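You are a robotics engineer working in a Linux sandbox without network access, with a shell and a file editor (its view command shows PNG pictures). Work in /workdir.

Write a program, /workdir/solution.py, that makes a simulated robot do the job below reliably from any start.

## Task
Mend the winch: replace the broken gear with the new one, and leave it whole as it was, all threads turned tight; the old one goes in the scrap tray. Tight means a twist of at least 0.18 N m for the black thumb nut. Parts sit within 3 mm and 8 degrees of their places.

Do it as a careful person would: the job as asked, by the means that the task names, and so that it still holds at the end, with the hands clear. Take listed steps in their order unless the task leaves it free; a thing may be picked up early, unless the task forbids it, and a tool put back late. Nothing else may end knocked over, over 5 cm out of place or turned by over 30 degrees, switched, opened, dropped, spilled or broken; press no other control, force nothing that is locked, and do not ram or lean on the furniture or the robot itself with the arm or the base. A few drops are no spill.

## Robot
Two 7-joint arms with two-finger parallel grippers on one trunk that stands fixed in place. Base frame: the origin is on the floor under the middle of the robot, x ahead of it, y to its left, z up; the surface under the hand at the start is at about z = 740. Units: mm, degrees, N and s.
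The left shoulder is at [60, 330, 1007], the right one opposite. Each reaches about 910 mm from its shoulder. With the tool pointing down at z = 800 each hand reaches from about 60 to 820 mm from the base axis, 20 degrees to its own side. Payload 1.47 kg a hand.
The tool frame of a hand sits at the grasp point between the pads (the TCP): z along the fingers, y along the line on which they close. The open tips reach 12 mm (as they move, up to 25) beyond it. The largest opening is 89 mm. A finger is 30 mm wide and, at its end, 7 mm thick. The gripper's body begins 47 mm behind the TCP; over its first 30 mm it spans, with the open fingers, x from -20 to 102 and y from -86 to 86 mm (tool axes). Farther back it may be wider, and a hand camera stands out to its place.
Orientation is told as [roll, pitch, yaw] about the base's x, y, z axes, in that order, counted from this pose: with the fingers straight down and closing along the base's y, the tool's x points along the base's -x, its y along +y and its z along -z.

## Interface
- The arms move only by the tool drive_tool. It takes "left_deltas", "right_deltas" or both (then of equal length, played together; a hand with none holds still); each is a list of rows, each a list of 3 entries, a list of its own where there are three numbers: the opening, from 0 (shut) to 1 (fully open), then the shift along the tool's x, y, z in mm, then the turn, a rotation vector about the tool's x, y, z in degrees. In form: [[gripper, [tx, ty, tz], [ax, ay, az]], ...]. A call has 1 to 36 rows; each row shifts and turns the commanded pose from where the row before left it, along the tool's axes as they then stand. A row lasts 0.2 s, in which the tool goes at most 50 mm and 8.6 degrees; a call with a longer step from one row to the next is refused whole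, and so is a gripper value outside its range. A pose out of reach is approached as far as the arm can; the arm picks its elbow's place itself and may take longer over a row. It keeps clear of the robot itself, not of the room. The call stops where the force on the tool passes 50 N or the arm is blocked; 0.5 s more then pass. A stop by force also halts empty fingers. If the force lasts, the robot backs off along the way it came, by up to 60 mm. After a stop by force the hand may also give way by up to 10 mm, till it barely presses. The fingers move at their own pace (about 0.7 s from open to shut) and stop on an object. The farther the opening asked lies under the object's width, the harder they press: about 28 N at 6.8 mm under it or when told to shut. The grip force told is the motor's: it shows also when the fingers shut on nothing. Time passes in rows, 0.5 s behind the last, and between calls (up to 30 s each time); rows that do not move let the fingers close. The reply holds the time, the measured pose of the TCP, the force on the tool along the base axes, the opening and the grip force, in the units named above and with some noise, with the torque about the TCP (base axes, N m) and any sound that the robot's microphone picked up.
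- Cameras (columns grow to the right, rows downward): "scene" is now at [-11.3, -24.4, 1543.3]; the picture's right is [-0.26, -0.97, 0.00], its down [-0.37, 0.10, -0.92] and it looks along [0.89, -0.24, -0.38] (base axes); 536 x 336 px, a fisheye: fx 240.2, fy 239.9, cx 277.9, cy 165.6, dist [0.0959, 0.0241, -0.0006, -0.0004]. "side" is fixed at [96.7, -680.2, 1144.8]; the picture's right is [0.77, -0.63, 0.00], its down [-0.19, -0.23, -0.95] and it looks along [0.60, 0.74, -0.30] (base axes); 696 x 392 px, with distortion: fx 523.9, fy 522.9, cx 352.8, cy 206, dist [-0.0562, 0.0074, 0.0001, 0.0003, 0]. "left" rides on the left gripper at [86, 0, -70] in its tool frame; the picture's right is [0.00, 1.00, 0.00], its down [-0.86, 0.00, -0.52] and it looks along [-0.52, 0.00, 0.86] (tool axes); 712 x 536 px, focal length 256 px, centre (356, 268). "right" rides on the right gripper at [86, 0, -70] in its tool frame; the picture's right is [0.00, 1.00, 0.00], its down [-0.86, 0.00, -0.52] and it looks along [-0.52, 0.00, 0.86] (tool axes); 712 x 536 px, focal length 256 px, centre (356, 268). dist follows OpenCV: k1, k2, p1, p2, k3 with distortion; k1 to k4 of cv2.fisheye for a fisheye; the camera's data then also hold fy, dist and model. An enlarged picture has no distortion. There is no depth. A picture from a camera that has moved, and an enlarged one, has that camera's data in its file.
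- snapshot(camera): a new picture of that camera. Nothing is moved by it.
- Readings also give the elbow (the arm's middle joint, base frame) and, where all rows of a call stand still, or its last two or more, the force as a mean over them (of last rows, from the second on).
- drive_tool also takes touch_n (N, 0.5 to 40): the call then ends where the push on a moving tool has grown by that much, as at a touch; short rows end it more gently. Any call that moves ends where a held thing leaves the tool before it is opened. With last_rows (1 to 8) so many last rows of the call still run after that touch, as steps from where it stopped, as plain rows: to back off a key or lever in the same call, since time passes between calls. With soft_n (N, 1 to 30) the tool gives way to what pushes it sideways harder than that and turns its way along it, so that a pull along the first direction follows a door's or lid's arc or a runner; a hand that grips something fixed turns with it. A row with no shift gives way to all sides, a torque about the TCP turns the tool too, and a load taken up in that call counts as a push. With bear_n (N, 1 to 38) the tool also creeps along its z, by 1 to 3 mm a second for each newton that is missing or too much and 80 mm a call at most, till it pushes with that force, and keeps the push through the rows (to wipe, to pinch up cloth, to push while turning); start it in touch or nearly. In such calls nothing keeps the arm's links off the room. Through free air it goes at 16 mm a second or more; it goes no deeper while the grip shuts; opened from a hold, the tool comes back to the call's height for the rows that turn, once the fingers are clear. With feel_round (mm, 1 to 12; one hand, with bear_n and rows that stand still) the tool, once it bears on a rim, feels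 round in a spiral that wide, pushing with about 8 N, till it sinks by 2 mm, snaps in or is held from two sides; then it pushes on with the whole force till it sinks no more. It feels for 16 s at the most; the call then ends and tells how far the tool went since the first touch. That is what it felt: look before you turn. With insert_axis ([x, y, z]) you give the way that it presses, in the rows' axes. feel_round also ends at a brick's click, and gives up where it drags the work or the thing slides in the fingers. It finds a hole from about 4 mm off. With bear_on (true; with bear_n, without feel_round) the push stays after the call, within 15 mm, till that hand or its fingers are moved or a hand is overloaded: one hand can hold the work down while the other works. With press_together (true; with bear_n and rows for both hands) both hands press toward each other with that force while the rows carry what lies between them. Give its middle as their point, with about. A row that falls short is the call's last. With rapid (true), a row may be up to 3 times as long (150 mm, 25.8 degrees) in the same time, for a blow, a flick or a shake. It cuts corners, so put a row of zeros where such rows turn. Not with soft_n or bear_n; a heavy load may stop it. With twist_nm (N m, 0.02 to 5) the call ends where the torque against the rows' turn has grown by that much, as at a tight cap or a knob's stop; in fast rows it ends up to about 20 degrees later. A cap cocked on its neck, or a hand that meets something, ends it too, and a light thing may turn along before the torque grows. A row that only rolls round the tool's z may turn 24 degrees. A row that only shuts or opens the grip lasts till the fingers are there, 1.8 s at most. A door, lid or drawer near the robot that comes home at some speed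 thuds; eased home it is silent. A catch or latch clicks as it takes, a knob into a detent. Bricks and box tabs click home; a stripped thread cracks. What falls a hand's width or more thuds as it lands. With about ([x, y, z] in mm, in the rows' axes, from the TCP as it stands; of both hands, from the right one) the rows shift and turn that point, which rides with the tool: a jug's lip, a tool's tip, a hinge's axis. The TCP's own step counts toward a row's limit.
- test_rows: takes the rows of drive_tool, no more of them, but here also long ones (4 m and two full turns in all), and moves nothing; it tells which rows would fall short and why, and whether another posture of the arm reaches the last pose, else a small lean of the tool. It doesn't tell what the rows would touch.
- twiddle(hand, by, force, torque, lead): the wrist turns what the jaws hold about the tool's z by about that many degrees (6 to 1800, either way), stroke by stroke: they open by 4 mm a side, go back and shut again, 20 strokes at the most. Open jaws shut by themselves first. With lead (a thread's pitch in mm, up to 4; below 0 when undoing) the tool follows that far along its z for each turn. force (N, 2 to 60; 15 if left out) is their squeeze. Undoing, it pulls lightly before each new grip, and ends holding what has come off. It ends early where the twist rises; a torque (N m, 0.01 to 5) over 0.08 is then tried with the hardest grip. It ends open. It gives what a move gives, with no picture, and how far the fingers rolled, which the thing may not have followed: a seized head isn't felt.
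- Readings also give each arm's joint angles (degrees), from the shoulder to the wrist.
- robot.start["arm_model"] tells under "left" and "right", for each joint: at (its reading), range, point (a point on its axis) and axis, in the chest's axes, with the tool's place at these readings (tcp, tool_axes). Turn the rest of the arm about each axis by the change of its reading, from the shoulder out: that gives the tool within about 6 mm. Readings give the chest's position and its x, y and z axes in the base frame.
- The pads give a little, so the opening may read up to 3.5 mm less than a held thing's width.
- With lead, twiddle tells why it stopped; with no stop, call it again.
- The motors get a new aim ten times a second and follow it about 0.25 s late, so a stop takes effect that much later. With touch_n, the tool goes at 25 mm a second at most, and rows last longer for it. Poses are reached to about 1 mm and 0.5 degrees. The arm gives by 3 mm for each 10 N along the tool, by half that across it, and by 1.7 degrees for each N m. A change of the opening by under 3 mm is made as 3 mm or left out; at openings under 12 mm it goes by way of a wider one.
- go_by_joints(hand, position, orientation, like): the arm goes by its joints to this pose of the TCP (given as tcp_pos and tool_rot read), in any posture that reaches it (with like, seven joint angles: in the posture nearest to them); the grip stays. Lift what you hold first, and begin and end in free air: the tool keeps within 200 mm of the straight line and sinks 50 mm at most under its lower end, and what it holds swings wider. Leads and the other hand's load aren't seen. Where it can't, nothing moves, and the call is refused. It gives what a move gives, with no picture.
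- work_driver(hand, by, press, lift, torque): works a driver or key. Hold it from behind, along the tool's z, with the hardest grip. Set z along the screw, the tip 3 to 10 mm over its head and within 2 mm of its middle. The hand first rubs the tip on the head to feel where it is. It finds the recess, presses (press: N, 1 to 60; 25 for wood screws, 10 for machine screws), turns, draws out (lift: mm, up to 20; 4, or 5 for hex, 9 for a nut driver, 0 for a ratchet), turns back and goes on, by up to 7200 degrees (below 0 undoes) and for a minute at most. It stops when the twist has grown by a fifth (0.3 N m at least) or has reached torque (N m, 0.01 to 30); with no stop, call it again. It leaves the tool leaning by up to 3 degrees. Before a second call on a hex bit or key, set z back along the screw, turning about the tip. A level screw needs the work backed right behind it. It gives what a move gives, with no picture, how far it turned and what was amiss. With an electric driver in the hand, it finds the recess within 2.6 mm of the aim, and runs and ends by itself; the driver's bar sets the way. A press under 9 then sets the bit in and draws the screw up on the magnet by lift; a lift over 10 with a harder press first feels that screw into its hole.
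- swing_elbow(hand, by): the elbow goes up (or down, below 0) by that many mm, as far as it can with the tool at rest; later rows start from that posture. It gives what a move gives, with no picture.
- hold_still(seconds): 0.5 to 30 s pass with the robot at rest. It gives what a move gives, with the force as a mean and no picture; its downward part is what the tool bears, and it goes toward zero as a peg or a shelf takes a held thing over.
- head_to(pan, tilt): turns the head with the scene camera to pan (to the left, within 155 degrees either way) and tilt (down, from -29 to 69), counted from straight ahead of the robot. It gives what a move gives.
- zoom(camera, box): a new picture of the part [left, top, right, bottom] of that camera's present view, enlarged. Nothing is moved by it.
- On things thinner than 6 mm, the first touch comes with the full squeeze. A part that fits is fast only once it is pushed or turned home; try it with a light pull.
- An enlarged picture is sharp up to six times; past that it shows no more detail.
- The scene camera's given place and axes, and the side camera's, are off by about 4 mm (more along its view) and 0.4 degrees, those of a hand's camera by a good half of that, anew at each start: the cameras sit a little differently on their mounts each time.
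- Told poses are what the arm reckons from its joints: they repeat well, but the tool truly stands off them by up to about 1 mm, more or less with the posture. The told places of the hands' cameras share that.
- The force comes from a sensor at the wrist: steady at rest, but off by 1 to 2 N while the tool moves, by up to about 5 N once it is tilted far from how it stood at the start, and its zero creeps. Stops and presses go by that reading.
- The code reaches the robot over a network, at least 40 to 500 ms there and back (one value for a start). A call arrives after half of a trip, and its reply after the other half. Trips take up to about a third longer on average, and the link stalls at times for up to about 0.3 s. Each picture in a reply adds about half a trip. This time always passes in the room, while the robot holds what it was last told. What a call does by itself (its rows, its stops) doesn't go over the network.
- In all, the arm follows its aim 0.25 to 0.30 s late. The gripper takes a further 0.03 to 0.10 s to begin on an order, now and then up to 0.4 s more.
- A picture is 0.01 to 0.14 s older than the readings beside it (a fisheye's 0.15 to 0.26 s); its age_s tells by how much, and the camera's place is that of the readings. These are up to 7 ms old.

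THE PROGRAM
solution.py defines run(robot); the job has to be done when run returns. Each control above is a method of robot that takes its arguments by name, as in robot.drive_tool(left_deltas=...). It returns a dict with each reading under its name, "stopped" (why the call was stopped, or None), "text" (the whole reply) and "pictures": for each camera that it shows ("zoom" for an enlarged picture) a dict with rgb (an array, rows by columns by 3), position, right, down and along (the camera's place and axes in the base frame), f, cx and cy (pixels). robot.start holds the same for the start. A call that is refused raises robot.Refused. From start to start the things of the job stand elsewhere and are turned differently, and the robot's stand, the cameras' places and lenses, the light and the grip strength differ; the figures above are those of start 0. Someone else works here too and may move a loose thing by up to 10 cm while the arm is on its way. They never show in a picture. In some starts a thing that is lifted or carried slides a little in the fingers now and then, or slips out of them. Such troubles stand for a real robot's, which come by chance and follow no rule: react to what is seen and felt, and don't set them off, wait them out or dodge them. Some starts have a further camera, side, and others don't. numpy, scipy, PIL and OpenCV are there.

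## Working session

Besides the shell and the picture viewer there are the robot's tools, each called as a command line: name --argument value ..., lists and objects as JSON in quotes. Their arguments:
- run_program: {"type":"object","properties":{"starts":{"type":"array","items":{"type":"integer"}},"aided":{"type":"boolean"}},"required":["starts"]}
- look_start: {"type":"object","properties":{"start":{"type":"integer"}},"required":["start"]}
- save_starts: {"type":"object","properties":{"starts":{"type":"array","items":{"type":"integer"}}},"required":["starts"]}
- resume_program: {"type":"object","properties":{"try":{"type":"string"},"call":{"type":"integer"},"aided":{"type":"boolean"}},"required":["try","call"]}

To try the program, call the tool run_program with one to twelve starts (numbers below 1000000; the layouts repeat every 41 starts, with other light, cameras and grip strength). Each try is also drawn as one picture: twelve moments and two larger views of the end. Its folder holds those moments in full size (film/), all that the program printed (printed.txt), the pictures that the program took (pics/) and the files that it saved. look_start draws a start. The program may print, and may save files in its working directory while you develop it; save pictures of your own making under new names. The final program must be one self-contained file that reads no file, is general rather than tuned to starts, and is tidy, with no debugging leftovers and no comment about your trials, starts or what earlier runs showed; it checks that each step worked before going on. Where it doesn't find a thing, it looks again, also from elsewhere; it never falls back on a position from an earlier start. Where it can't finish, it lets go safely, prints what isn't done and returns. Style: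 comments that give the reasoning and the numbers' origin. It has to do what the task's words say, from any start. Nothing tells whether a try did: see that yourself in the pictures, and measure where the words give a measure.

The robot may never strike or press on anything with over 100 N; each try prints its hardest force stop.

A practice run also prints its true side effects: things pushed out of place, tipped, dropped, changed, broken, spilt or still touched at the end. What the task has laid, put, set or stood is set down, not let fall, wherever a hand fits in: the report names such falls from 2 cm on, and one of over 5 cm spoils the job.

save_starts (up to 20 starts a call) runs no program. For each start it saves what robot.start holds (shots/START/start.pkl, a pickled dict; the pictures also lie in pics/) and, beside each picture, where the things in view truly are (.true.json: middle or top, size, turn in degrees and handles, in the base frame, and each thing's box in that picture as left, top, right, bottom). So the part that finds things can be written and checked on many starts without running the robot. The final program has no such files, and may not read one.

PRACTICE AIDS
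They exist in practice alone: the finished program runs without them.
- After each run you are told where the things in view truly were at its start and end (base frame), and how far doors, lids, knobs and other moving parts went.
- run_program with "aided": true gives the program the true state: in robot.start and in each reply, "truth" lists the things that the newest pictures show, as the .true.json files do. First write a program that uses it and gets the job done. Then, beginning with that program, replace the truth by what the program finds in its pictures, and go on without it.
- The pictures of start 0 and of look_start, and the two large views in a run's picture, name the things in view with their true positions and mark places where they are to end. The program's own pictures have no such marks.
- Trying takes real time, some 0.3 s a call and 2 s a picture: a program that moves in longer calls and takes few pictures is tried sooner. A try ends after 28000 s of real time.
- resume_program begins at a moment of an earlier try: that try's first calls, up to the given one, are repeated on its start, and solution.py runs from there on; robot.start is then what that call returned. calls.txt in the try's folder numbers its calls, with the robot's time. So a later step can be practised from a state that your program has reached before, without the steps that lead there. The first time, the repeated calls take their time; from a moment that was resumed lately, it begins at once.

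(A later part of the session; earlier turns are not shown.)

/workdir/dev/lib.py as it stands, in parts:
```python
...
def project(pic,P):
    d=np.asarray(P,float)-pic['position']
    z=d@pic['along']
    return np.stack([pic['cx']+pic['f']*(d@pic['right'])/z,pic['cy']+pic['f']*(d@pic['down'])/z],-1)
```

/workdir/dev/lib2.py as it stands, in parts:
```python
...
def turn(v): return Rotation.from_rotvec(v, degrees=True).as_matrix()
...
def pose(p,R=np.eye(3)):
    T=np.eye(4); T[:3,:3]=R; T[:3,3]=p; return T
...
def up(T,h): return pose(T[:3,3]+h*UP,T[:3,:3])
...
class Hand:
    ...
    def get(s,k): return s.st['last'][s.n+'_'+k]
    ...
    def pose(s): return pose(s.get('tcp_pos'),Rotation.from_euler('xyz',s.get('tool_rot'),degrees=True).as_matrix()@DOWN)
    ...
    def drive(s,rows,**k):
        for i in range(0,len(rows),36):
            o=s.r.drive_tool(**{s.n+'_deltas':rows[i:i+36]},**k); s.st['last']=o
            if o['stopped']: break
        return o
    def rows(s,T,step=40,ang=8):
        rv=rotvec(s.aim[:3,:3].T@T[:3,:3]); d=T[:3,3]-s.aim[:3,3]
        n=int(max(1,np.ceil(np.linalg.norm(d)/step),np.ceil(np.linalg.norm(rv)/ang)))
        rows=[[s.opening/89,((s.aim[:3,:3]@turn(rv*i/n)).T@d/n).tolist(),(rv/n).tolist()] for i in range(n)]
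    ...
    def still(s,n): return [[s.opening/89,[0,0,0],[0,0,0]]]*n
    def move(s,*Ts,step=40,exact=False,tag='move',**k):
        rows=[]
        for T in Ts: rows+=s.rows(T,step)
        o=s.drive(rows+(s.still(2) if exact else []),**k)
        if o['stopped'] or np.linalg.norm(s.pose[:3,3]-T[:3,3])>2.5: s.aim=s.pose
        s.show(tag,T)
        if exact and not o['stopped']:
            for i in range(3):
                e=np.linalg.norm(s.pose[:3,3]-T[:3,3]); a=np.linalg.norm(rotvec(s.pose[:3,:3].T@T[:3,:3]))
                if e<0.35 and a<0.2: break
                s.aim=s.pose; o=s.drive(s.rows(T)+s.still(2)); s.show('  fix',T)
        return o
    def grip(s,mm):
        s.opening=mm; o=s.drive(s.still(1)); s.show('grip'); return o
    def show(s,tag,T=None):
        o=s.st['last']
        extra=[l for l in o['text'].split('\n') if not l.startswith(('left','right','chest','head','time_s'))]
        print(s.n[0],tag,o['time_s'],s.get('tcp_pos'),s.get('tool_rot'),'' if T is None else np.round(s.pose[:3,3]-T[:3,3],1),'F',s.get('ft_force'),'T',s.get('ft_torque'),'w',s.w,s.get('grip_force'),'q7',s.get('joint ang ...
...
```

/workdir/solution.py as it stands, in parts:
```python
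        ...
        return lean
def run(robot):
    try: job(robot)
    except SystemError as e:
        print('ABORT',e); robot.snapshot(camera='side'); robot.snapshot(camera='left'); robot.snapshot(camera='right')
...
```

```bash
cd /workdir; python3 - <<'E'
s=open('solution.py').read()
s=s[:s.index("def run(robot):")]
s=s.replace("""        if o['stopped'] or np.linalg.norm(s.pose[:3,3]-T[:3,3])>2.5: s.aim=s.pose
""","""        if o['stopped']:
            if 'on the row' in o['stopped']:
                d=T[:3,3]-A[:3,3]; s.aim=pose(A[:3,3]+d*((s.pose[:3,3]-A[:3,3])@d)/(d@d),T[:3,:3])
            else: s.aim=s.pose
""").replace("        rows=[]\n        if step","        rows=[]; A=s.aim.copy()\n        if step").replace("e[:70]","e[:200].replace('the force on the tool changed by as much as was asked; the commanded pose now lies on the row\\'s line, as far along as the tool got','TOUCH')")
open('dev/lib2.py','w').write(s)
E
cat dev/lib2.py > solution.py; cat >> solution.py <<'E'
def run(robot):
    st={'last':robot.hold_still(seconds=0.5)}
    L=Hand(robot,'left',st)
    def see(): print([(t['name'][:5],t.get('centre'),t['yaw'],t.get('tilt')) for t in robot.snapshot(camera='left')['truth'] if t['name'] in('new gear','winch drum','motor pinion')])
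    T0=L.pose
    for trial,(dx,dy) in enumerate([(0.5,0.3),(0.5,0.3),(-2.5,1.5),(-1,-1)]):
        H=pose([596+dx,dy,852],T0[:3,:3])
        L.move(H,step=5,tag='hover',touch_n=10)
        L.move(up(H,-46),step=2,touch_n=3,tag='down')
        if trial in(0,2):
            o=L.drive(L.still(4),bear_n=6,feel_round=4); L.aim=L.pose; L.show('feel')
        else:
            if L.pose[2,3]>840: continue
            rows=[];A=L.aim.copy()
            for k in range(1,25):
                r=min(1.0,k/8*1.0)*(1 if k<24 else 0)
                rows+=L.rows(pose(A[:3,3]+[r*np.cos(k*.785),r*np.sin(k*.785),0],A[:3,:3]))
            L.drive(rows,bear_n=4); L.aim=L.pose; L.show('circles')
        L.move(pose([*L.aim[:2,3],805],T0[:3,:3]),step=2,touch_n=3,tag='down'); see()
        if trial==3: break
        L.move(pose([*L.aim[:2,3],852],T0[:3,:3]),step=4,touch_n=10,tag='up')
    for k in range(8):
        rows=L.rows(L.aim@pose([0,0,0],turn([0,0,-3])),ang=1)
        L.drive(rows,bear_n=3); L.aim=L.pose; L.show('turn')
        if L.pose[2,3]<810: break
    see()
E
```

```text
(no output)
```

resume_program --try "007_start1" --call 115 --aided true

```text
start 1: the program ran to its end; ended at 246 s after 26 calls; force stops 0; side effects: wn gear is still touched; picture: runs/008_start1/film.png
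truly, at the start (base frame, mm): motor pinion middle [596.0, 41.0, 784.0], turned -90.0 degrees; winch drum middle [596.0, -55.0, 784.0], turned -90.0 degrees; new gear middle [689.0, 180.0, 751.0], turned -29.0 degrees; red bridge plate middle [596.0, -13.0, 799.0], turned -90.0 degrees; black thumb nut middle [596.0, 0.0, 808.0], turned -90.0 degrees; broken gear middle [598.0, 0.0, 784.0], turned -90.0 degrees; scrap top [576.0, -290.0, 744.0], turned -90.0 degrees; scrap tray middle [576.0, -290.0, 755.0], turned -90.0 degrees
truly, at the end (base frame, mm): motor pinion middle [596.0, 41.0, 784.0], turned -89.0 degrees; winch drum middle [596.0, -56.0, 784.0], turned -90.0 degrees; new gear middle [596.0, 0.0, 812.0], turned -19.0 degrees; red bridge plate middle [445.0, 1.0, 743.0], turned -90.0 degrees; black thumb nut middle [334.0, 3.0, 746.0], turned -90.0 degrees; broken gear middle [579.0, -291.0, 755.0], turned -117.0 degrees; scrap top [576.0, -290.0, 744.0], turned -90.0 degrees; winch leaflet middle [880.0, -100.0, 873.0], turned -82.0 degrees; scrap tray middle [576.0, -290.0, 755.0], turned -90.0 degrees; green plug middle [388.0, -681.0, 746.0], turned 90.0 degrees
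-0.03, 0.0, 0.03] w 19.7 27.8 q7 -167.2 ['stopped in row 5 (left hand): TOUCH']
l hover 220.2 [593.9, 1.2, 852.5] [0.1, 0.0, -11.3] [ 0.4 -0.3  0.5] F [-0.2, 0.2, -0.4] T [-0.03, -0.04, 0.02] w 19.7 28.3 q7 -167.1 
l down 222.1 [594.7, 0.6, 845.1] [0.1, 0.0, -11.3] [ 1.2 -0.9 39.1] F [0.9, -0.4, -0.3] T [-0.07, -0.07, 0.0] w 19.7 28.1 q7 -167.1 ['stopped in row 6 (left hand): TOUCH']
l feel 227.6 [595.5, 0.7, 814.5] [0.2, 0.5, -11.4]  F [-0.2, 0.3, 1.5] T [-0.05, -0.05, 0.02] w 19.7 28.0 q7 -167.2 ['the left tool went since the first touch: [0.9, -0.3, -18.7]', 'stopped in row 4 (left hand): it sank and bears again, or is held from two sides; the commanded pose is now the measured one']
l down 228.9 [595.7, 0.5, 814.5] [0.2, 0.5, -11.4] [ 0.2 -0.2  9.5] F [-0.3, 0.3, 0.8] T [-0.05, -0.06, 0.02] w 19.7 28.0 q7 -167.2 ['stopped in row 3 (left hand): TOUCH']
[('motor', [596.0, 41.0, 784.0], -89.0, 3), ('winch', [596.0, -55.0, 784.0], -90.0, 3), ('new g', [596.0, 0.0, 791.0], -43.0, 1)]
l up 231.7 [595.8, 0.3, 851.4] [0.2, 0.5, -11.4] [ 0.3 -0.4 -0.6] F [-0.3, 0.2, 0.0] T [-0.02, -0.05, 0.0] w 19.7 28.3 q7 -166.4 
l hover 232.6 [595.8, -1.5, 851.7] [0.2, 0.5, -11.4] [ 0.8 -0.5 -0.3] F [-0.3, 0.0, -0.3] T [-0.01, -0.06, 0.01] w 19.7 28.5 q7 -166.2 
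l down 234.3 [596.0, -1.8, 846.2] [0.2, 0.5, -11.4] [ 1.  -0.8 40.2] F [-0.1, 0.2, 0.8] T [-0.05, -0.02, 0.01] w 19.7 27.4 q7 -166.2 ['stopped in row 5 (left hand): TOUCH']
l turn 235.7 [595.9, -2.2, 846.2] [-0.1, 0.2, -8.5]  F [-0.7, 0.3, 3.5] T [-0.07, -0.04, 0.01] w 19.7 27.6 q7 -163.6 
l turn 237.2 [595.4, -2.1, 846.2] [-0.1, 0.3, -5.4]  F [-0.3, 0.2, 2.8] T [-0.03, -0.04, 0.01] w 19.7 27.9 q7 -160.7 
l turn 238.6 [595.8, -1.4, 846.1] [-0.2, 0.2, -2.4]  F [-0.4, 0.2, 3.1] T [-0.07, -0.03, 0.02] w 19.7 27.8 q7 -158.0 
l turn 240.1 [595.5, -0.8, 842.6] [0.2, 0.4, 0.6]  F [-0.3, 2.0, 0.2] T [0.03, -0.01, 0.01] w 19.7 27.8 q7 -155.0 
l turn 241.5 [595.9, -1.1, 840.6] [0.2, 0.5, 3.6]  F [-0.8, 3.5, 1.0] T [0.02, -0.02, 0.02] w 19.7 27.7 q7 -152.3 
l turn 243.0 [595.8, -1.0, 838.4] [0.1, 0.6, 6.8]  F [-0.6, 3.7, 0.7] T [0.06, -0.01, 0.03] w 19.7 27.7 q7 -149.3 
l turn 244.2 [595.4, -1.1, 837.4] [0.2, 0.2, 9.5]  F [-0.4, 2.2, 1.8] T [-0.03, -0.04, 0.02] w 19.7 28.2 q7 -146.7 
l turn 245.6 [595.3, -1.0, 835.2] [-0.1, 0.3, 12.7]  F [-1.0, 2.3, 0.7] T [-0.04, -0.04, 0.01] w 19.7 28.1 q7 -143.9 
[('motor', [596.0, 41.0, 784.0], -89.0, 0), ('winch', [596.0, -56.0, 784.0], -90.0, 0), ('new g', [596.0, 0.0, 812.0], -19.0, 0)]
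```

```bash
cd /workdir; cut -c1-330 runs/008_start1/printed.txt | head -24
```

```text
l hover 203.9 [596.3, 1.0, 852.2] [-0.1, -0.1, -11.4] [-0.2  0.7  0.2] F [0.0, 0.2, -0.1] T [-0.03, -0.01, 0.01] w 19.7 27.6 q7 -168.4 
l down 205.6 [596.7, 0.6, 846.5] [-0.1, -0.1, -11.4] [ 0.2  0.3 40.5] F [0.0, 0.0, 0.5] T [-0.01, -0.02, 0.01] w 19.7 27.9 q7 -168.4 ['stopped in row 5 (left hand): TOUCH']
l feel 212.6 [595.6, 0.4, 814.7] [0.2, 0.0, -11.4]  F [-0.4, 0.3, 0.7] T [-0.04, -0.03, 0.01] w 19.7 27.8 q7 -168.2 ['the left tool went since the first touch: [-1.5, 0.0, -31.8]', 'stopped in row 4 (left hand): it sank and bears again, or is held from two sides; the commanded pose is now the measured one']
l down 213.7 [595.5, 0.3, 814.7] [0.1, 0.0, -11.4] [-0.1 -0.1  9.7] F [-0.2, 0.3, 0.6] T [-0.04, -0.05, 0.02] w 19.7 27.9 q7 -168.1 ['stopped in row 3 (left hand): TOUCH']
[('motor', [596.0, 41.0, 784.0], -89.0, 3), ('winch', [596.0, -55.0, 784.0], -90.0, 3), ('new g', [596.0, 0.0, 791.0], -46.0, 1)]
l up 216.6 [595.7, 0.1, 851.7] [0.1, 0.0, -11.3] [ 0.1 -0.3 -0.3] F [-0.1, 0.1, -0.3] T [-0.02, -0.02, 0.0] w 19.7 27.8 q7 -167.3 
l hover 217.4 [596.6, 0.2, 851.3] [0.1, 0.0, -11.4] [ 0.1 -0.1 -0.7] F [0.0, 0.1, -0.3] T [-0.02, -0.01, 0.01] w 19.7 27.7 q7 -167.3 
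l down 219.1 [596.1, -0.4, 845.7] [0.1, 0.0, -11.4] [-0.4 -0.7 39.7] F [0.0, 0.1, -0.2] T [-0.03, 0.0, 0.03] w 19.7 27.8 q7 -167.2 ['stopped in row 5 (left hand): TOUCH']
l hover 220.2 [593.9, 1.2, 852.5] [0.1, 0.0, -11.3] [ 0.4 -0.3  0.5] F [-0.2, 0.2, -0.4] T [-0.03, -0.04, 0.02] w 19.7 28.3 q7 -167.1 
l down 222.1 [594.7, 0.6, 845.1] [0.1, 0.0, -11.3] [ 1.2 -0.9 39.1] F [0.9, -0.4, -0.3] T [-0.07, -0.07, 0.0] w 19.7 28.1 q7 -167.1 ['stopped in row 6 (left hand): TOUCH']
l feel 227.6 [595.5, 0.7, 814.5] [0.2, 0.5, -11.4]  F [-0.2, 0.3, 1.5] T [-0.05, -0.05, 0.02] w 19.7 28.0 q7 -167.2 ['the left tool went since the first touch: [0.9, -0.3, -18.7]', 'stopped in row 4 (left hand): it sank and bears again, or is held from two sides; the commanded pose is now the measured one']
l down 228.9 [595.7, 0.5, 814.5] [0.2, 0.5, -11.4] [ 0.2 -0.2  9.5] F [-0.3, 0.3, 0.8] T [-0.05, -0.06, 0.02] w 19.7 28.0 q7 -167.2 ['stopped in row 3 (left hand): TOUCH']
[('motor', [596.0, 41.0, 784.0], -89.0, 3), ('winch', [596.0, -55.0, 784.0], -90.0, 3), ('new g', [596.0, 0.0, 791.0], -43.0, 1)]
l up 231.7 [595.8, 0.3, 851.4] [0.2, 0.5, -11.4] [ 0.3 -0.4 -0.6] F [-0.3, 0.2, 0.0] T [-0.02, -0.05, 0.0] w 19.7 28.3 q7 -166.4 
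l hover 232.6 [595.8, -1.5, 851.7] [0.2, 0.5, -11.4] [ 0.8 -0.5 -0.3] F [-0.3, 0.0, -0.3] T [-0.01, -0.06, 0.01] w 19.7 28.5 q7 -166.2 
l down 234.3 [596.0, -1.8, 846.2] [0.2, 0.5, -11.4] [ 1.  -0.8 40.2] F [-0.1, 0.2, 0.8] T [-0.05, -0.02, 0.01] w 19.7 27.4 q7 -166.2 ['stopped in row 5 (left hand): TOUCH']
l turn 235.7 [595.9, -2.2, 846.2] [-0.1, 0.2, -8.5]  F [-0.7, 0.3, 3.5] T [-0.07, -0.04, 0.01] w 19.7 27.6 q7 -163.6 
l turn 237.2 [595.4, -2.1, 846.2] [-0.1, 0.3, -5.4]  F [-0.3, 0.2, 2.8] T [-0.03, -0.04, 0.01] w 19.7 27.9 q7 -160.7 
l turn 238.6 [595.8, -1.4, 846.1] [-0.2, 0.2, -2.4]  F [-0.4, 0.2, 3.1] T [-0.07, -0.03, 0.02] w 19.7 27.8 q7 -158.0 
l turn 240.1 [595.5, -0.8, 842.6] [0.2, 0.4, 0.6]  F [-0.3, 2.0, 0.2] T [0.03, -0.01, 0.01] w 19.7 27.8 q7 -155.0 
l turn 241.5 [595.9, -1.1, 840.6] [0.2, 0.5, 3.6]  F [-0.8, 3.5, 1.0] T [0.02, -0.02, 0.02] w 19.7 27.7 q7 -152.3 
l turn 243.0 [595.8, -1.0, 838.4] [0.1, 0.6, 6.8]  F [-0.6, 3.7, 0.7] T [0.06, -0.01, 0.03] w 19.7 27.7 q7 -149.3 
l turn 244.2 [595.4, -1.1, 837.4] [0.2, 0.2, 9.5]  F [-0.4, 2.2, 1.8] T [-0.03, -0.04, 0.02] w 19.7 28.2 q7 -146.7 
l turn 245.6 [595.3, -1.0, 835.2] [-0.1, 0.3, 12.7]  F [-1.0, 2.3, 0.7] T [-0.04, -0.04, 0.01] w 19.7 28.1 q7 -143.9 
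```

```bash
cd /workdir; grep -n " 41[0-6]\." runs/007_start13/calls.txt; cat dev/lib2.py > solution.py; cat >> solution.py <<'E'
def run(robot):
    st={'last':robot.hold_still(seconds=0.5)}
    L=Hand(robot,'left',st)
    log=open('log.txt','w')
    def see(): return [(t.get('centre'),t['yaw'],t.get('tilt')) for t in robot.snapshot(camera='left')['truth'] if t['name'] in('black thumb nut',)]
    def tq():
        v=[]
        for i in range(4):
            st['last']=robot.hold_still(seconds=0.5); v.append(L.get('ft_torque')[2])
        return v
    L.opening=0; L.drive(L.still(1)); L.aim=L.pose
    print(L.get('tool_rot'),L.w,see(),file=log)
    for k in range(22):
        o=L.drive([[0,[0,0,0],[0,0,2.5]]]*2)
        print(L.get('tool_rot')[2],L.get('ft_torque')[2],tq(),L.get('ft_force'),L.w,see(),[l for l in o['text'].split('\n') if not l.startswith(('left','right','chest','head','time_s','stops so'))],file=log)
    L.grip(36)
    for tq_ in (0.3,0.5):
        o=robot.twiddle(hand='left',by=60,lead=1.0,torque=tq_); st['last']=o
        print(tq_,L.get('tool_rot'),see(),[l for l in o['text'].split('\n') if not l.startswith(('left','right','chest','head','stops so'))],file=log)
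    log.close()
E
```

```text
215:215 410.5 s drive_tool
216:216 412.9 s drive_tool
217:217 414.1 s drive_tool
218:218 415.4 s drive_tool
219:219 416.8 s drive_tool
```

resume_program --try "007_start13" --call 217 --aided true

```text
start 13: the program ran to its end; ended at 604 s after 140 calls; force stops 0; side effects: none; picture: runs/009_start13/film.png
truly, at the start (base frame, mm): motor pinion middle [696.0, 141.0, 784.0], turned -90.0 degrees; winch drum middle [696.0, 45.0, 784.0], turned -90.0 degrees; new gear middle [522.0, 200.0, 751.0], turned -59.0 degrees; red bridge plate middle [696.0, 87.0, 799.0], turned -90.0 degrees; black thumb nut middle [696.0, 100.0, 808.0], turned -90.0 degrees; broken gear middle [698.0, 100.0, 784.0], turned -90.0 degrees; scrap top [676.0, -190.0, 744.0], turned -90.0 degrees
truly, at the end (base frame, mm): motor pinion middle [696.0, 141.0, 784.0], turned -90.0 degrees; winch drum middle [696.0, 45.0, 784.0], turned -90.0 degrees; new gear middle [540.0, 251.0, 751.0], turned -50.0 degrees; red bridge plate middle [696.0, 87.0, 799.0], turned -90.0 degrees; black thumb nut middle [696.0, 100.0, 808.0], turned -132.0 degrees; broken gear middle [679.0, -192.0, 755.0], turned -112.0 degrees; scrap top [676.0, -190.0, 744.0], turned -90.0 degrees; winch leaflet middle [917.0, 90.0, 873.0], turned -88.0 degrees; scrap tray middle [676.0, -190.0, 755.0], turned -90.0 degrees; green plug middle [488.0, -581.0, 746.0], turned 90.0 degrees
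l grip 571.4 [696.3, 100.4, 828.5] [-0.2, -0.1, 10.1]  F [0.2, -0.3, 0.5] T [0.04, 0.02, 0.02] w 35.5 0.0 q7 -124.4
```

```bash
cd /workdir; ls runs/009_start13; cat $(find runs/009_start13 -name log.txt)
```

```text
calls.txt
film
film.png
log.txt
pics
printed.txt
solution.py
[0.3, 0.3, 120.0] 24.5 [([696.0, 100.0, 808.0], -85.0, 0)]
115.3 -0.01 [0.0, 0.04, -0.01, -0.02] [-3.4, -0.8, 0.5] 24.0 [([696.0, 100.0, 808.0], -89.0, 0)] []
110.1 0.05 [0.08, -0.08, -0.05, -0.16] [-0.9, 1.7, 1.1] 24.0 [([696.0, 100.0, 808.0], -94.0, 0)] []
105.4 0.22 [-0.07, 0.13, 0.07, 0.08] [0.3, -0.6, 0.2] 24.0 [([696.0, 100.0, 808.0], -98.0, 0)] []
100.7 0.25 [0.21, 0.23, 0.07, 0.14] [-0.1, -0.9, 0.0] 24.0 [([696.0, 100.0, 808.0], -102.0, 0)] []
95.2 0.16 [-0.02, -0.06, 0.13, 0.06] [1.8, -1.3, 0.4] 24.0 [([696.0, 100.0, 808.0], -107.0, 0)] []
90.5 0.28 [0.01, 0.08, 0.01, -0.05] [-1.1, 1.0, 1.0] 24.0 [([696.0, 100.0, 808.0], -111.0, 0)] []
85.4 0.25 [-0.09, 0.26, 0.01, -0.11] [0.0, 1.2, 1.0] 24.0 [([696.0, 100.0, 808.0], -116.0, 0)] []
81.2 0.57 [0.42, 0.21, 0.24, 0.28] [0.4, -0.4, 0.6] 24.5 [([696.0, 100.0, 808.0], -119.0, 0)] []
75.7 0.39 [0.11, 0.26, 0.24, 0.25] [-0.4, 0.4, 0.5] 24.7 [([696.0, 100.0, 808.0], -122.0, 0)] []
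71.0 0.48 [0.2, 0.05, 0.04, 0.18] [0.1, -0.7, 0.2] 25.2 [([696.0, 100.0, 808.0], -123.0, 0)] []
65.8 0.22 [0.31, 0.01, 0.25, 0.04] [-0.5, 0.4, 0.8] 25.7 [([696.0, 100.0, 808.0], -124.0, 0)] []
60.4 0.32 [0.06, 0.18, 0.04, -0.06] [-0.4, 0.9, 0.4] 25.7 [([696.0, 100.0, 808.0], -125.0, 0)] []
55.6 0.23 [0.15, 0.15, 0.04, 0.04] [3.1, 0.6, 0.1] 25.9 [([696.0, 100.0, 808.0], -126.0, 0)] []
50.5 0.2 [0.01, -0.14, -0.03, -0.05] [-0.4, -1.1, 0.2] 25.7 [([696.0, 100.0, 808.0], -126.0, 0)] []
45.3 0.12 [-0.06, 0.0, 0.05, 0.02] [2.2, -0.1, 0.9] 25.7 [([696.0, 100.0, 808.0], -126.0, 0)] []
40.3 0.02 [-0.13, -0.14, -0.12, -0.08] [0.7, -1.5, 0.4] 25.2 [([696.0, 100.0, 808.0], -126.0, 0)] []
35.1 -0.05 [-0.29, -0.22, -0.15, -0.22] [-0.2, -0.6, 0.3] 24.5 [([696.0, 100.0, 808.0], -126.0, 0)] []
30.6 0.41 [0.09, 0.17, 0.02, 0.14] [1.2, -1.2, 0.2] 24.0 [([696.0, 100.0, 808.0], -126.0, 0)] []
26.0 0.51 [0.19, 0.2, 0.27, 0.07] [4.2, -0.6, 0.2] 24.5 [([696.0, 100.0, 808.0], -128.0, 0)] []
21.0 0.47 [0.2, 0.17, 0.17, 0.2] [3.3, -2.8, 0.3] 25.2 [([696.0, 100.0, 808.0], -129.0, 0)] []
15.7 0.4 [0.28, 0.22, 0.18, 0.19] [2.2, -3.2, 0.9] 25.7 [([696.0, 100.0, 808.0], -129.0, 0)] []
10.4 0.28 [0.15, 0.21, 0.03, 0.09] [1.5, -0.7, 0.5] 25.7 [([696.0, 100.0, 808.0], -130.0, 0)] []
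0.3 [-0.2, -0.1, 8.1] [([696.0, 100.0, 808.0], -130.0, 0)] ['time_s: 583.3', 'fingers rolled: 1.0', 'strokes: 2', 'stopped: the twist at the wrist rose to the torque asked for']
0.5 [-0.2, -0.1, 25.1] [([696.0, 100.0, 808.0], -132.0, 0)] ['time_s: 603.5', 'fingers rolled: 22.0', 'strokes: 2', 'stopped: the twist at the wrist rose to the torque asked for']
```

```bash
cd /workdir; cat dev/lib2.py > solution.py; cat >> solution.py <<'E'
def run(robot):
    st={'last':robot.hold_still(seconds=0.5)}
    L=Hand(robot,'left',st)
    log=open('log.txt','w')
    def see(): return [(t.get('centre'),t['yaw'],t.get('tilt')) for t in robot.snapshot(camera='left')['truth'] if t['name'] in('black thumb nut',)]
    def tw(by,tq_,**k):
        o=robot.twiddle(hand='left',by=by,lead=1.0*np.sign(by),torque=tq_,**k); st['last']=o
        print(by,tq_,L.get('tool_rot'),see(),[l for l in o['text'].split('\n') if not l.startswith(('left','right','chest','head','stops so'))],file=log)
    L.opening=0; L.drive(L.still(1)); L.aim=L.pose
    L.drive([[0,[0,0,0],[0,0,-20]]]*2); L.grip(36); L.drive([[36/89,[0,0,0],[0,0,20]]]*2)
    print(see(),file=log)
    tw(200,0.3)
    L.grip(0); L.drive([[0,[0,0,0],[0,0,-20]]]*4); L.grip(36); print(see(),file=log)
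    for t in (0.05,0.1,0.15,0.2,0.25,0.3,0.35,0.4,0.5,0.7,1.0): tw(90,t)
    tw(200,2.0,force=60)
    log.close()
E
```

```text
(no output)
```

resume_program --try "007_start13" --call 217 --aided true

```text
start 13: the program ran to its end; ended at 640 s after 36 calls; force stops 0; side effects: none; picture: runs/010_start13/film.png
truly, at the start (base frame, mm): motor pinion middle [696.0, 141.0, 784.0], turned -90.0 degrees; winch drum middle [696.0, 45.0, 784.0], turned -90.0 degrees; new gear middle [522.0, 200.0, 751.0], turned -59.0 degrees; red bridge plate middle [696.0, 87.0, 799.0], turned -90.0 degrees; black thumb nut middle [696.0, 100.0, 808.0], turned -90.0 degrees; broken gear middle [698.0, 100.0, 784.0], turned -90.0 degrees; scrap top [676.0, -190.0, 744.0], turned -90.0 degrees
truly, at the end (base frame, mm): motor pinion middle [696.0, 141.0, 784.0], turned -90.0 degrees; winch drum middle [696.0, 45.0, 784.0], turned -90.0 degrees; new gear middle [540.0, 251.0, 751.0], turned -50.0 degrees; red bridge plate middle [696.0, 87.0, 799.0], turned -90.0 degrees; black thumb nut middle [696.0, 100.0, 808.0], turned -137.0 degrees; broken gear middle [679.0, -192.0, 755.0], turned -112.0 degrees; scrap top [676.0, -190.0, 744.0], turned -90.0 degrees; winch leaflet middle [917.0, 90.0, 873.0], turned -88.0 degrees; scrap tray middle [676.0, -190.0, 755.0], turned -90.0 degrees; green plug middle [488.0, -581.0, 746.0], turned 90.0 degrees
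l grip 419.0 [696.4, 100.4, 827.9] [0.2, 0.4, 159.9]  F [-0.5, -0.3, 0.1] T [0.04, -0.08, 0.0] w 36.0 0.0 q7 22.9 
l grip 436.7 [696.8, 100.0, 827.9] [-0.2, -0.1, 29.6]  F [-0.8, 1.3, 1.6] T [0.03, 0.12, 0.08] w 24.0 28.0 q7 -105.3 
l grip 440.0 [695.5, 100.6, 827.9] [0.2, 0.0, 110.2]  F [0.0, -0.2, 0.3] T [0.03, -0.02, -0.01] w 36.0 0.1 q7 -25.7
```

```bash
cd /workdir; cat runs/010_start13/log.txt
```

```text
[([696.0, 100.0, 809.0], -45.0, 0)]
200 0.3 [-0.2, -0.1, 29.6] [([696.0, 100.0, 808.0], -128.0, 0)] ['time_s: 435.0', 'fingers rolled: 81.0', 'strokes: 3', 'stopped: the twist at the wrist rose to the torque asked for']
[([696.0, 100.0, 809.0], -48.0, 0)]
90 0.05 [0.0, 0.0, 97.0] [([696.0, 100.0, 808.0], -87.0, 0)] ['time_s: 455.1', 'fingers rolled: 34.0', 'strokes: 2', 'stopped: the twist at the wrist rose to the torque asked for']
90 0.1 [0.1, -0.1, 86.5] [([696.0, 100.0, 808.0], -99.0, 0)] ['time_s: 467.4', 'fingers rolled: 1.0', 'strokes: 2', 'stopped: the twist at the wrist rose to the torque asked for']
90 0.15 [0.0, -0.1, 77.5] [([696.0, 100.0, 808.0], -111.0, 0)] ['time_s: 480.0', 'fingers rolled: 1.0', 'strokes: 2', 'stopped: the twist at the wrist rose to the torque asked for']
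90 0.2 [0.0, -0.1, 72.6] [([696.0, 100.0, 808.0], -121.0, 0)] ['time_s: 492.7', 'fingers rolled: 1.0', 'strokes: 2', 'stopped: the twist at the wrist rose to the torque asked for']
90 0.25 [0.0, 0.0, 68.6] [([696.0, 100.0, 808.0], -121.0, 0)] ['time_s: 504.6', 'fingers rolled: 1.0', 'strokes: 2', 'stopped: the twist at the wrist rose to the torque asked for']
90 0.3 [0.0, 0.2, 34.3] [([696.0, 100.0, 808.0], -124.0, 0)] ['time_s: 519.0', 'fingers rolled: 35.0', 'strokes: 2', 'stopped: the twist at the wrist rose to the torque asked for']
90 0.35 [-0.1, 0.2, 33.1] [([696.0, 100.0, 808.0], -125.0, 0)] ['time_s: 531.3', 'fingers rolled: 1.0', 'strokes: 2', 'stopped: the twist at the wrist rose to the torque asked for']
90 0.4 [-0.2, 0.0, 21.7] [([696.0, 100.0, 808.0], -132.0, 0)] ['time_s: 560.2', 'fingers rolled: 53.0', 'strokes: 4', 'stopped: the twist at the wrist rose to the torque asked for']
90 0.5 [-0.1, 0.1, -8.0] [([696.0, 100.0, 808.0], -133.0, 0)] ['time_s: 574.9', 'fingers rolled: 90.0', 'strokes: 2']
90 0.7 [-0.2, 0.3, 22.0] [([696.0, 100.0, 808.0], -134.0, 0)] ['time_s: 597.1', 'fingers rolled: 90.0', 'strokes: 2']
90 1.0 [0.0, 0.5, -8.1] [([696.0, 100.0, 808.0], -135.0, 0)] ['time_s: 611.3', 'fingers rolled: 90.0', 'strokes: 2']
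200 2.0 [0.0, -0.3, 151.4] [([696.0, 100.0, 808.0], -137.0, 0)] ['time_s: 639.9', 'fingers rolled: 200.0', 'strokes: 3']
```

```bash
cd /workdir; cat > dev/col.py <<'E'
import pickle, json, glob, os, sys, numpy as np, cv2
sys.path.insert(0,'dev')
from lib import *
for s in range(30):
    d=pickle.load(open(f'shots/{s}/start.pkl','rb'))
    th={}
    for f in glob.glob(f'shots/{s}/pics/*.true.json'):
        for t in json.load(open(f))['things']: th[t['name']]=t
    n=np.array(th['black thumb nut']['centre']);g=np.array(th['new gear']['centre'])
    p=d['pictures']['left']
    def c(P):
        uv=project(p,np.array(P)); v=[p['rgb'][int(b),int(a)] for a,b in uv]; return np.median(v,0).astype(int)
    S=n*[1,1,0]
    out={'tab':c([S+[-150+i*5,200+i*9,740] for i in range(9)]),'wood':c([S+[-55-i,60+i*4,752] for i in range(9)]),'red':c([S+[0,25+i*5,802] for i in range(9)]),'grn':c([g+[-15,i-4,-3] for i in range(9)]),'org':c([S+[-17,i*2-8,781] for i in range(9)]),'blu':c([S+[-26,-55+i*2-8,781] for i in range(9)]),'nut':c([S+[7*np.cos(i),7*np.sin(i),815] for i in range(9)]),'white':np.median(p['rgb'][515:,300:400].reshape(-1,3),0).astype(int)}
    print(s,' '.join(f'{k} {v[0]},{v[1]},{v[2]}' for k,v in out.items()))
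E
python3 dev/col.py
```

```text
0 tab 79,93,100 wood 119,98,66 red 109,30,25 grn 24,66,25 org 82,32,5 blu 19,36,65 nut 26,23,21 white 211,211,204
1 tab 81,91,90 wood 120,96,59 red 108,29,22 grn 23,59,20 org 88,35,1 blu 15,32,53 nut 25,24,20 white 209,204,177
2 tab 66,76,86 wood 112,91,65 red 97,26,24 grn 21,65,25 org 73,30,5 blu 12,27,54 nut 21,19,19 white 204,203,197
3 tab 66,75,83 wood 100,80,53 red 92,25,21 grn 21,59,24 org 69,26,4 blu 13,26,46 nut 23,21,15 white 175,168,161
4 tab 68,74,74 wood 101,76,48 red 90,24,16 grn 19,50,16 org 56,19,0 blu 16,26,45 nut 22,20,15 white 178,166,147
5 tab 81,97,110 wood 129,109,78 red 117,36,31 grn 23,69,29 org 79,33,5 blu 21,22,23 nut 27,29,29 white 206,208,205
6 tab 80,83,88 wood 96,73,47 red 97,24,19 grn 28,73,28 org 60,19,0 blu 16,30,48 nut 23,18,16 white 179,163,150
7 tab 56,67,74 wood 93,76,50 red 86,23,20 grn 17,49,18 org 61,23,4 blu 17,32,56 nut 18,17,16 white 167,163,154
8 tab 70,79,85 wood 102,81,53 red 94,23,18 grn 23,60,23 org 96,39,7 blu 17,29,55 nut 22,21,20 white 180,175,167
9 tab 82,93,106 wood 128,105,74 red 122,37,33 grn 26,68,27 org 20,20,21 blu 17,32,64 nut 20,21,21 white 207,203,199
10 tab 76,86,87 wood 111,87,53 red 99,28,21 grn 23,67,20 org 74,28,2 blu 17,32,51 nut 25,23,19 white 205,196,168
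11 tab 69,74,78 wood 107,81,52 red 97,27,20 grn 22,57,21 org 74,26,2 blu 16,14,12 nut 28,29,28 white 172,160,149
12 tab 83,91,99 wood 127,99,66 red 114,31,25 grn 25,67,25 org 97,37,6 blu 18,38,69 nut 34,32,31 white 218,209,199
13 tab 89,99,100 wood 139,109,69 red 128,34,27 grn 31,74,28 org 92,35,5 blu 27,47,78 nut 30,29,26 white 225,215,200
14 tab 65,77,85 wood 98,82,54 red 93,29,23 grn 13,51,16 org 73,26,3 blu 29,30,28 nut 18,19,18 white 187,189,178
15 tab 98,109,114 wood 153,120,76 red 92,23,18 grn 27,87,26 org 114,42,3 blu 26,54,89 nut 25,22,21 white 130,127,123
16 tab 66,73,75 wood 101,78,47 red 92,25,19 grn 18,54,17 org 70,24,2 blu 31,29,26 nut 17,16,12 white 180,171,146
17 tab 94,109,115 wood 140,114,75 red 125,33,25 grn 36,88,37 org 152,69,15 blu 21,39,66 nut 31,29,27 white 228,221,206
18 tab 90,102,108 wood 140,114,74 red 125,35,30 grn 27,73,28 org 90,33,2 blu 25,24,22 nut 33,31,29 white 210,206,195
19 tab 66,71,73 wood 97,74,46 red 82,20,13 grn 21,59,18 org 61,20,0 blu 15,30,48 nut 29,26,23 white 176,161,134
20 tab 66,72,73 wood 105,81,49 red 95,24,17 grn 19,55,17 org 78,28,3 blu 15,32,54 nut 22,20,16 white 192,177,148
21 tab 85,94,98 wood 124,97,62 red 114,32,26 grn 31,73,29 org 85,33,6 blu 18,34,58 nut 28,24,19 white 205,199,184
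22 tab 67,76,77 wood 101,80,50 red 92,25,20 grn 21,60,21 org 82,29,0 blu 15,26,42 nut 22,21,18 white 186,175,150
23 tab 105,119,130 wood 156,125,87 red 141,45,41 grn 28,84,31 org 104,39,1 blu 29,28,28 nut 39,35,35 white 243,240,234
24 tab 94,96,99 wood 134,96,60 red 122,28,20 grn 29,69,25 org 91,33,4 blu 27,41,68 nut 39,34,31 white 235,212,192
25 tab 73,80,87 wood 113,88,58 red 100,26,21 grn 25,61,24 org 69,25,2 blu 16,28,50 nut 26,22,20 white 183,173,163
26 tab 80,96,106 wood 118,98,67 red 25,22,22 grn 25,66,27 org 83,35,21 blu 15,33,63 nut 36,37,35 white 207,209,203
27 tab 88,92,92 wood 130,98,59 red 127,30,22 grn 33,68,28 org 192,102,45 blu 46,43,40 nut 33,26,22 white 233,215,190
28 tab 88,93,95 wood 125,94,59 red 119,34,26 grn 24,58,22 org 117,43,7 blu 30,53,84 nut 35,24,14 white 179,167,156
29 tab 75,92,104 wood 116,99,71 red 109,30,26 grn 25,71,30 org 122,64,24 blu 19,28,53 nut 20,21,22 white 191,198,196
```

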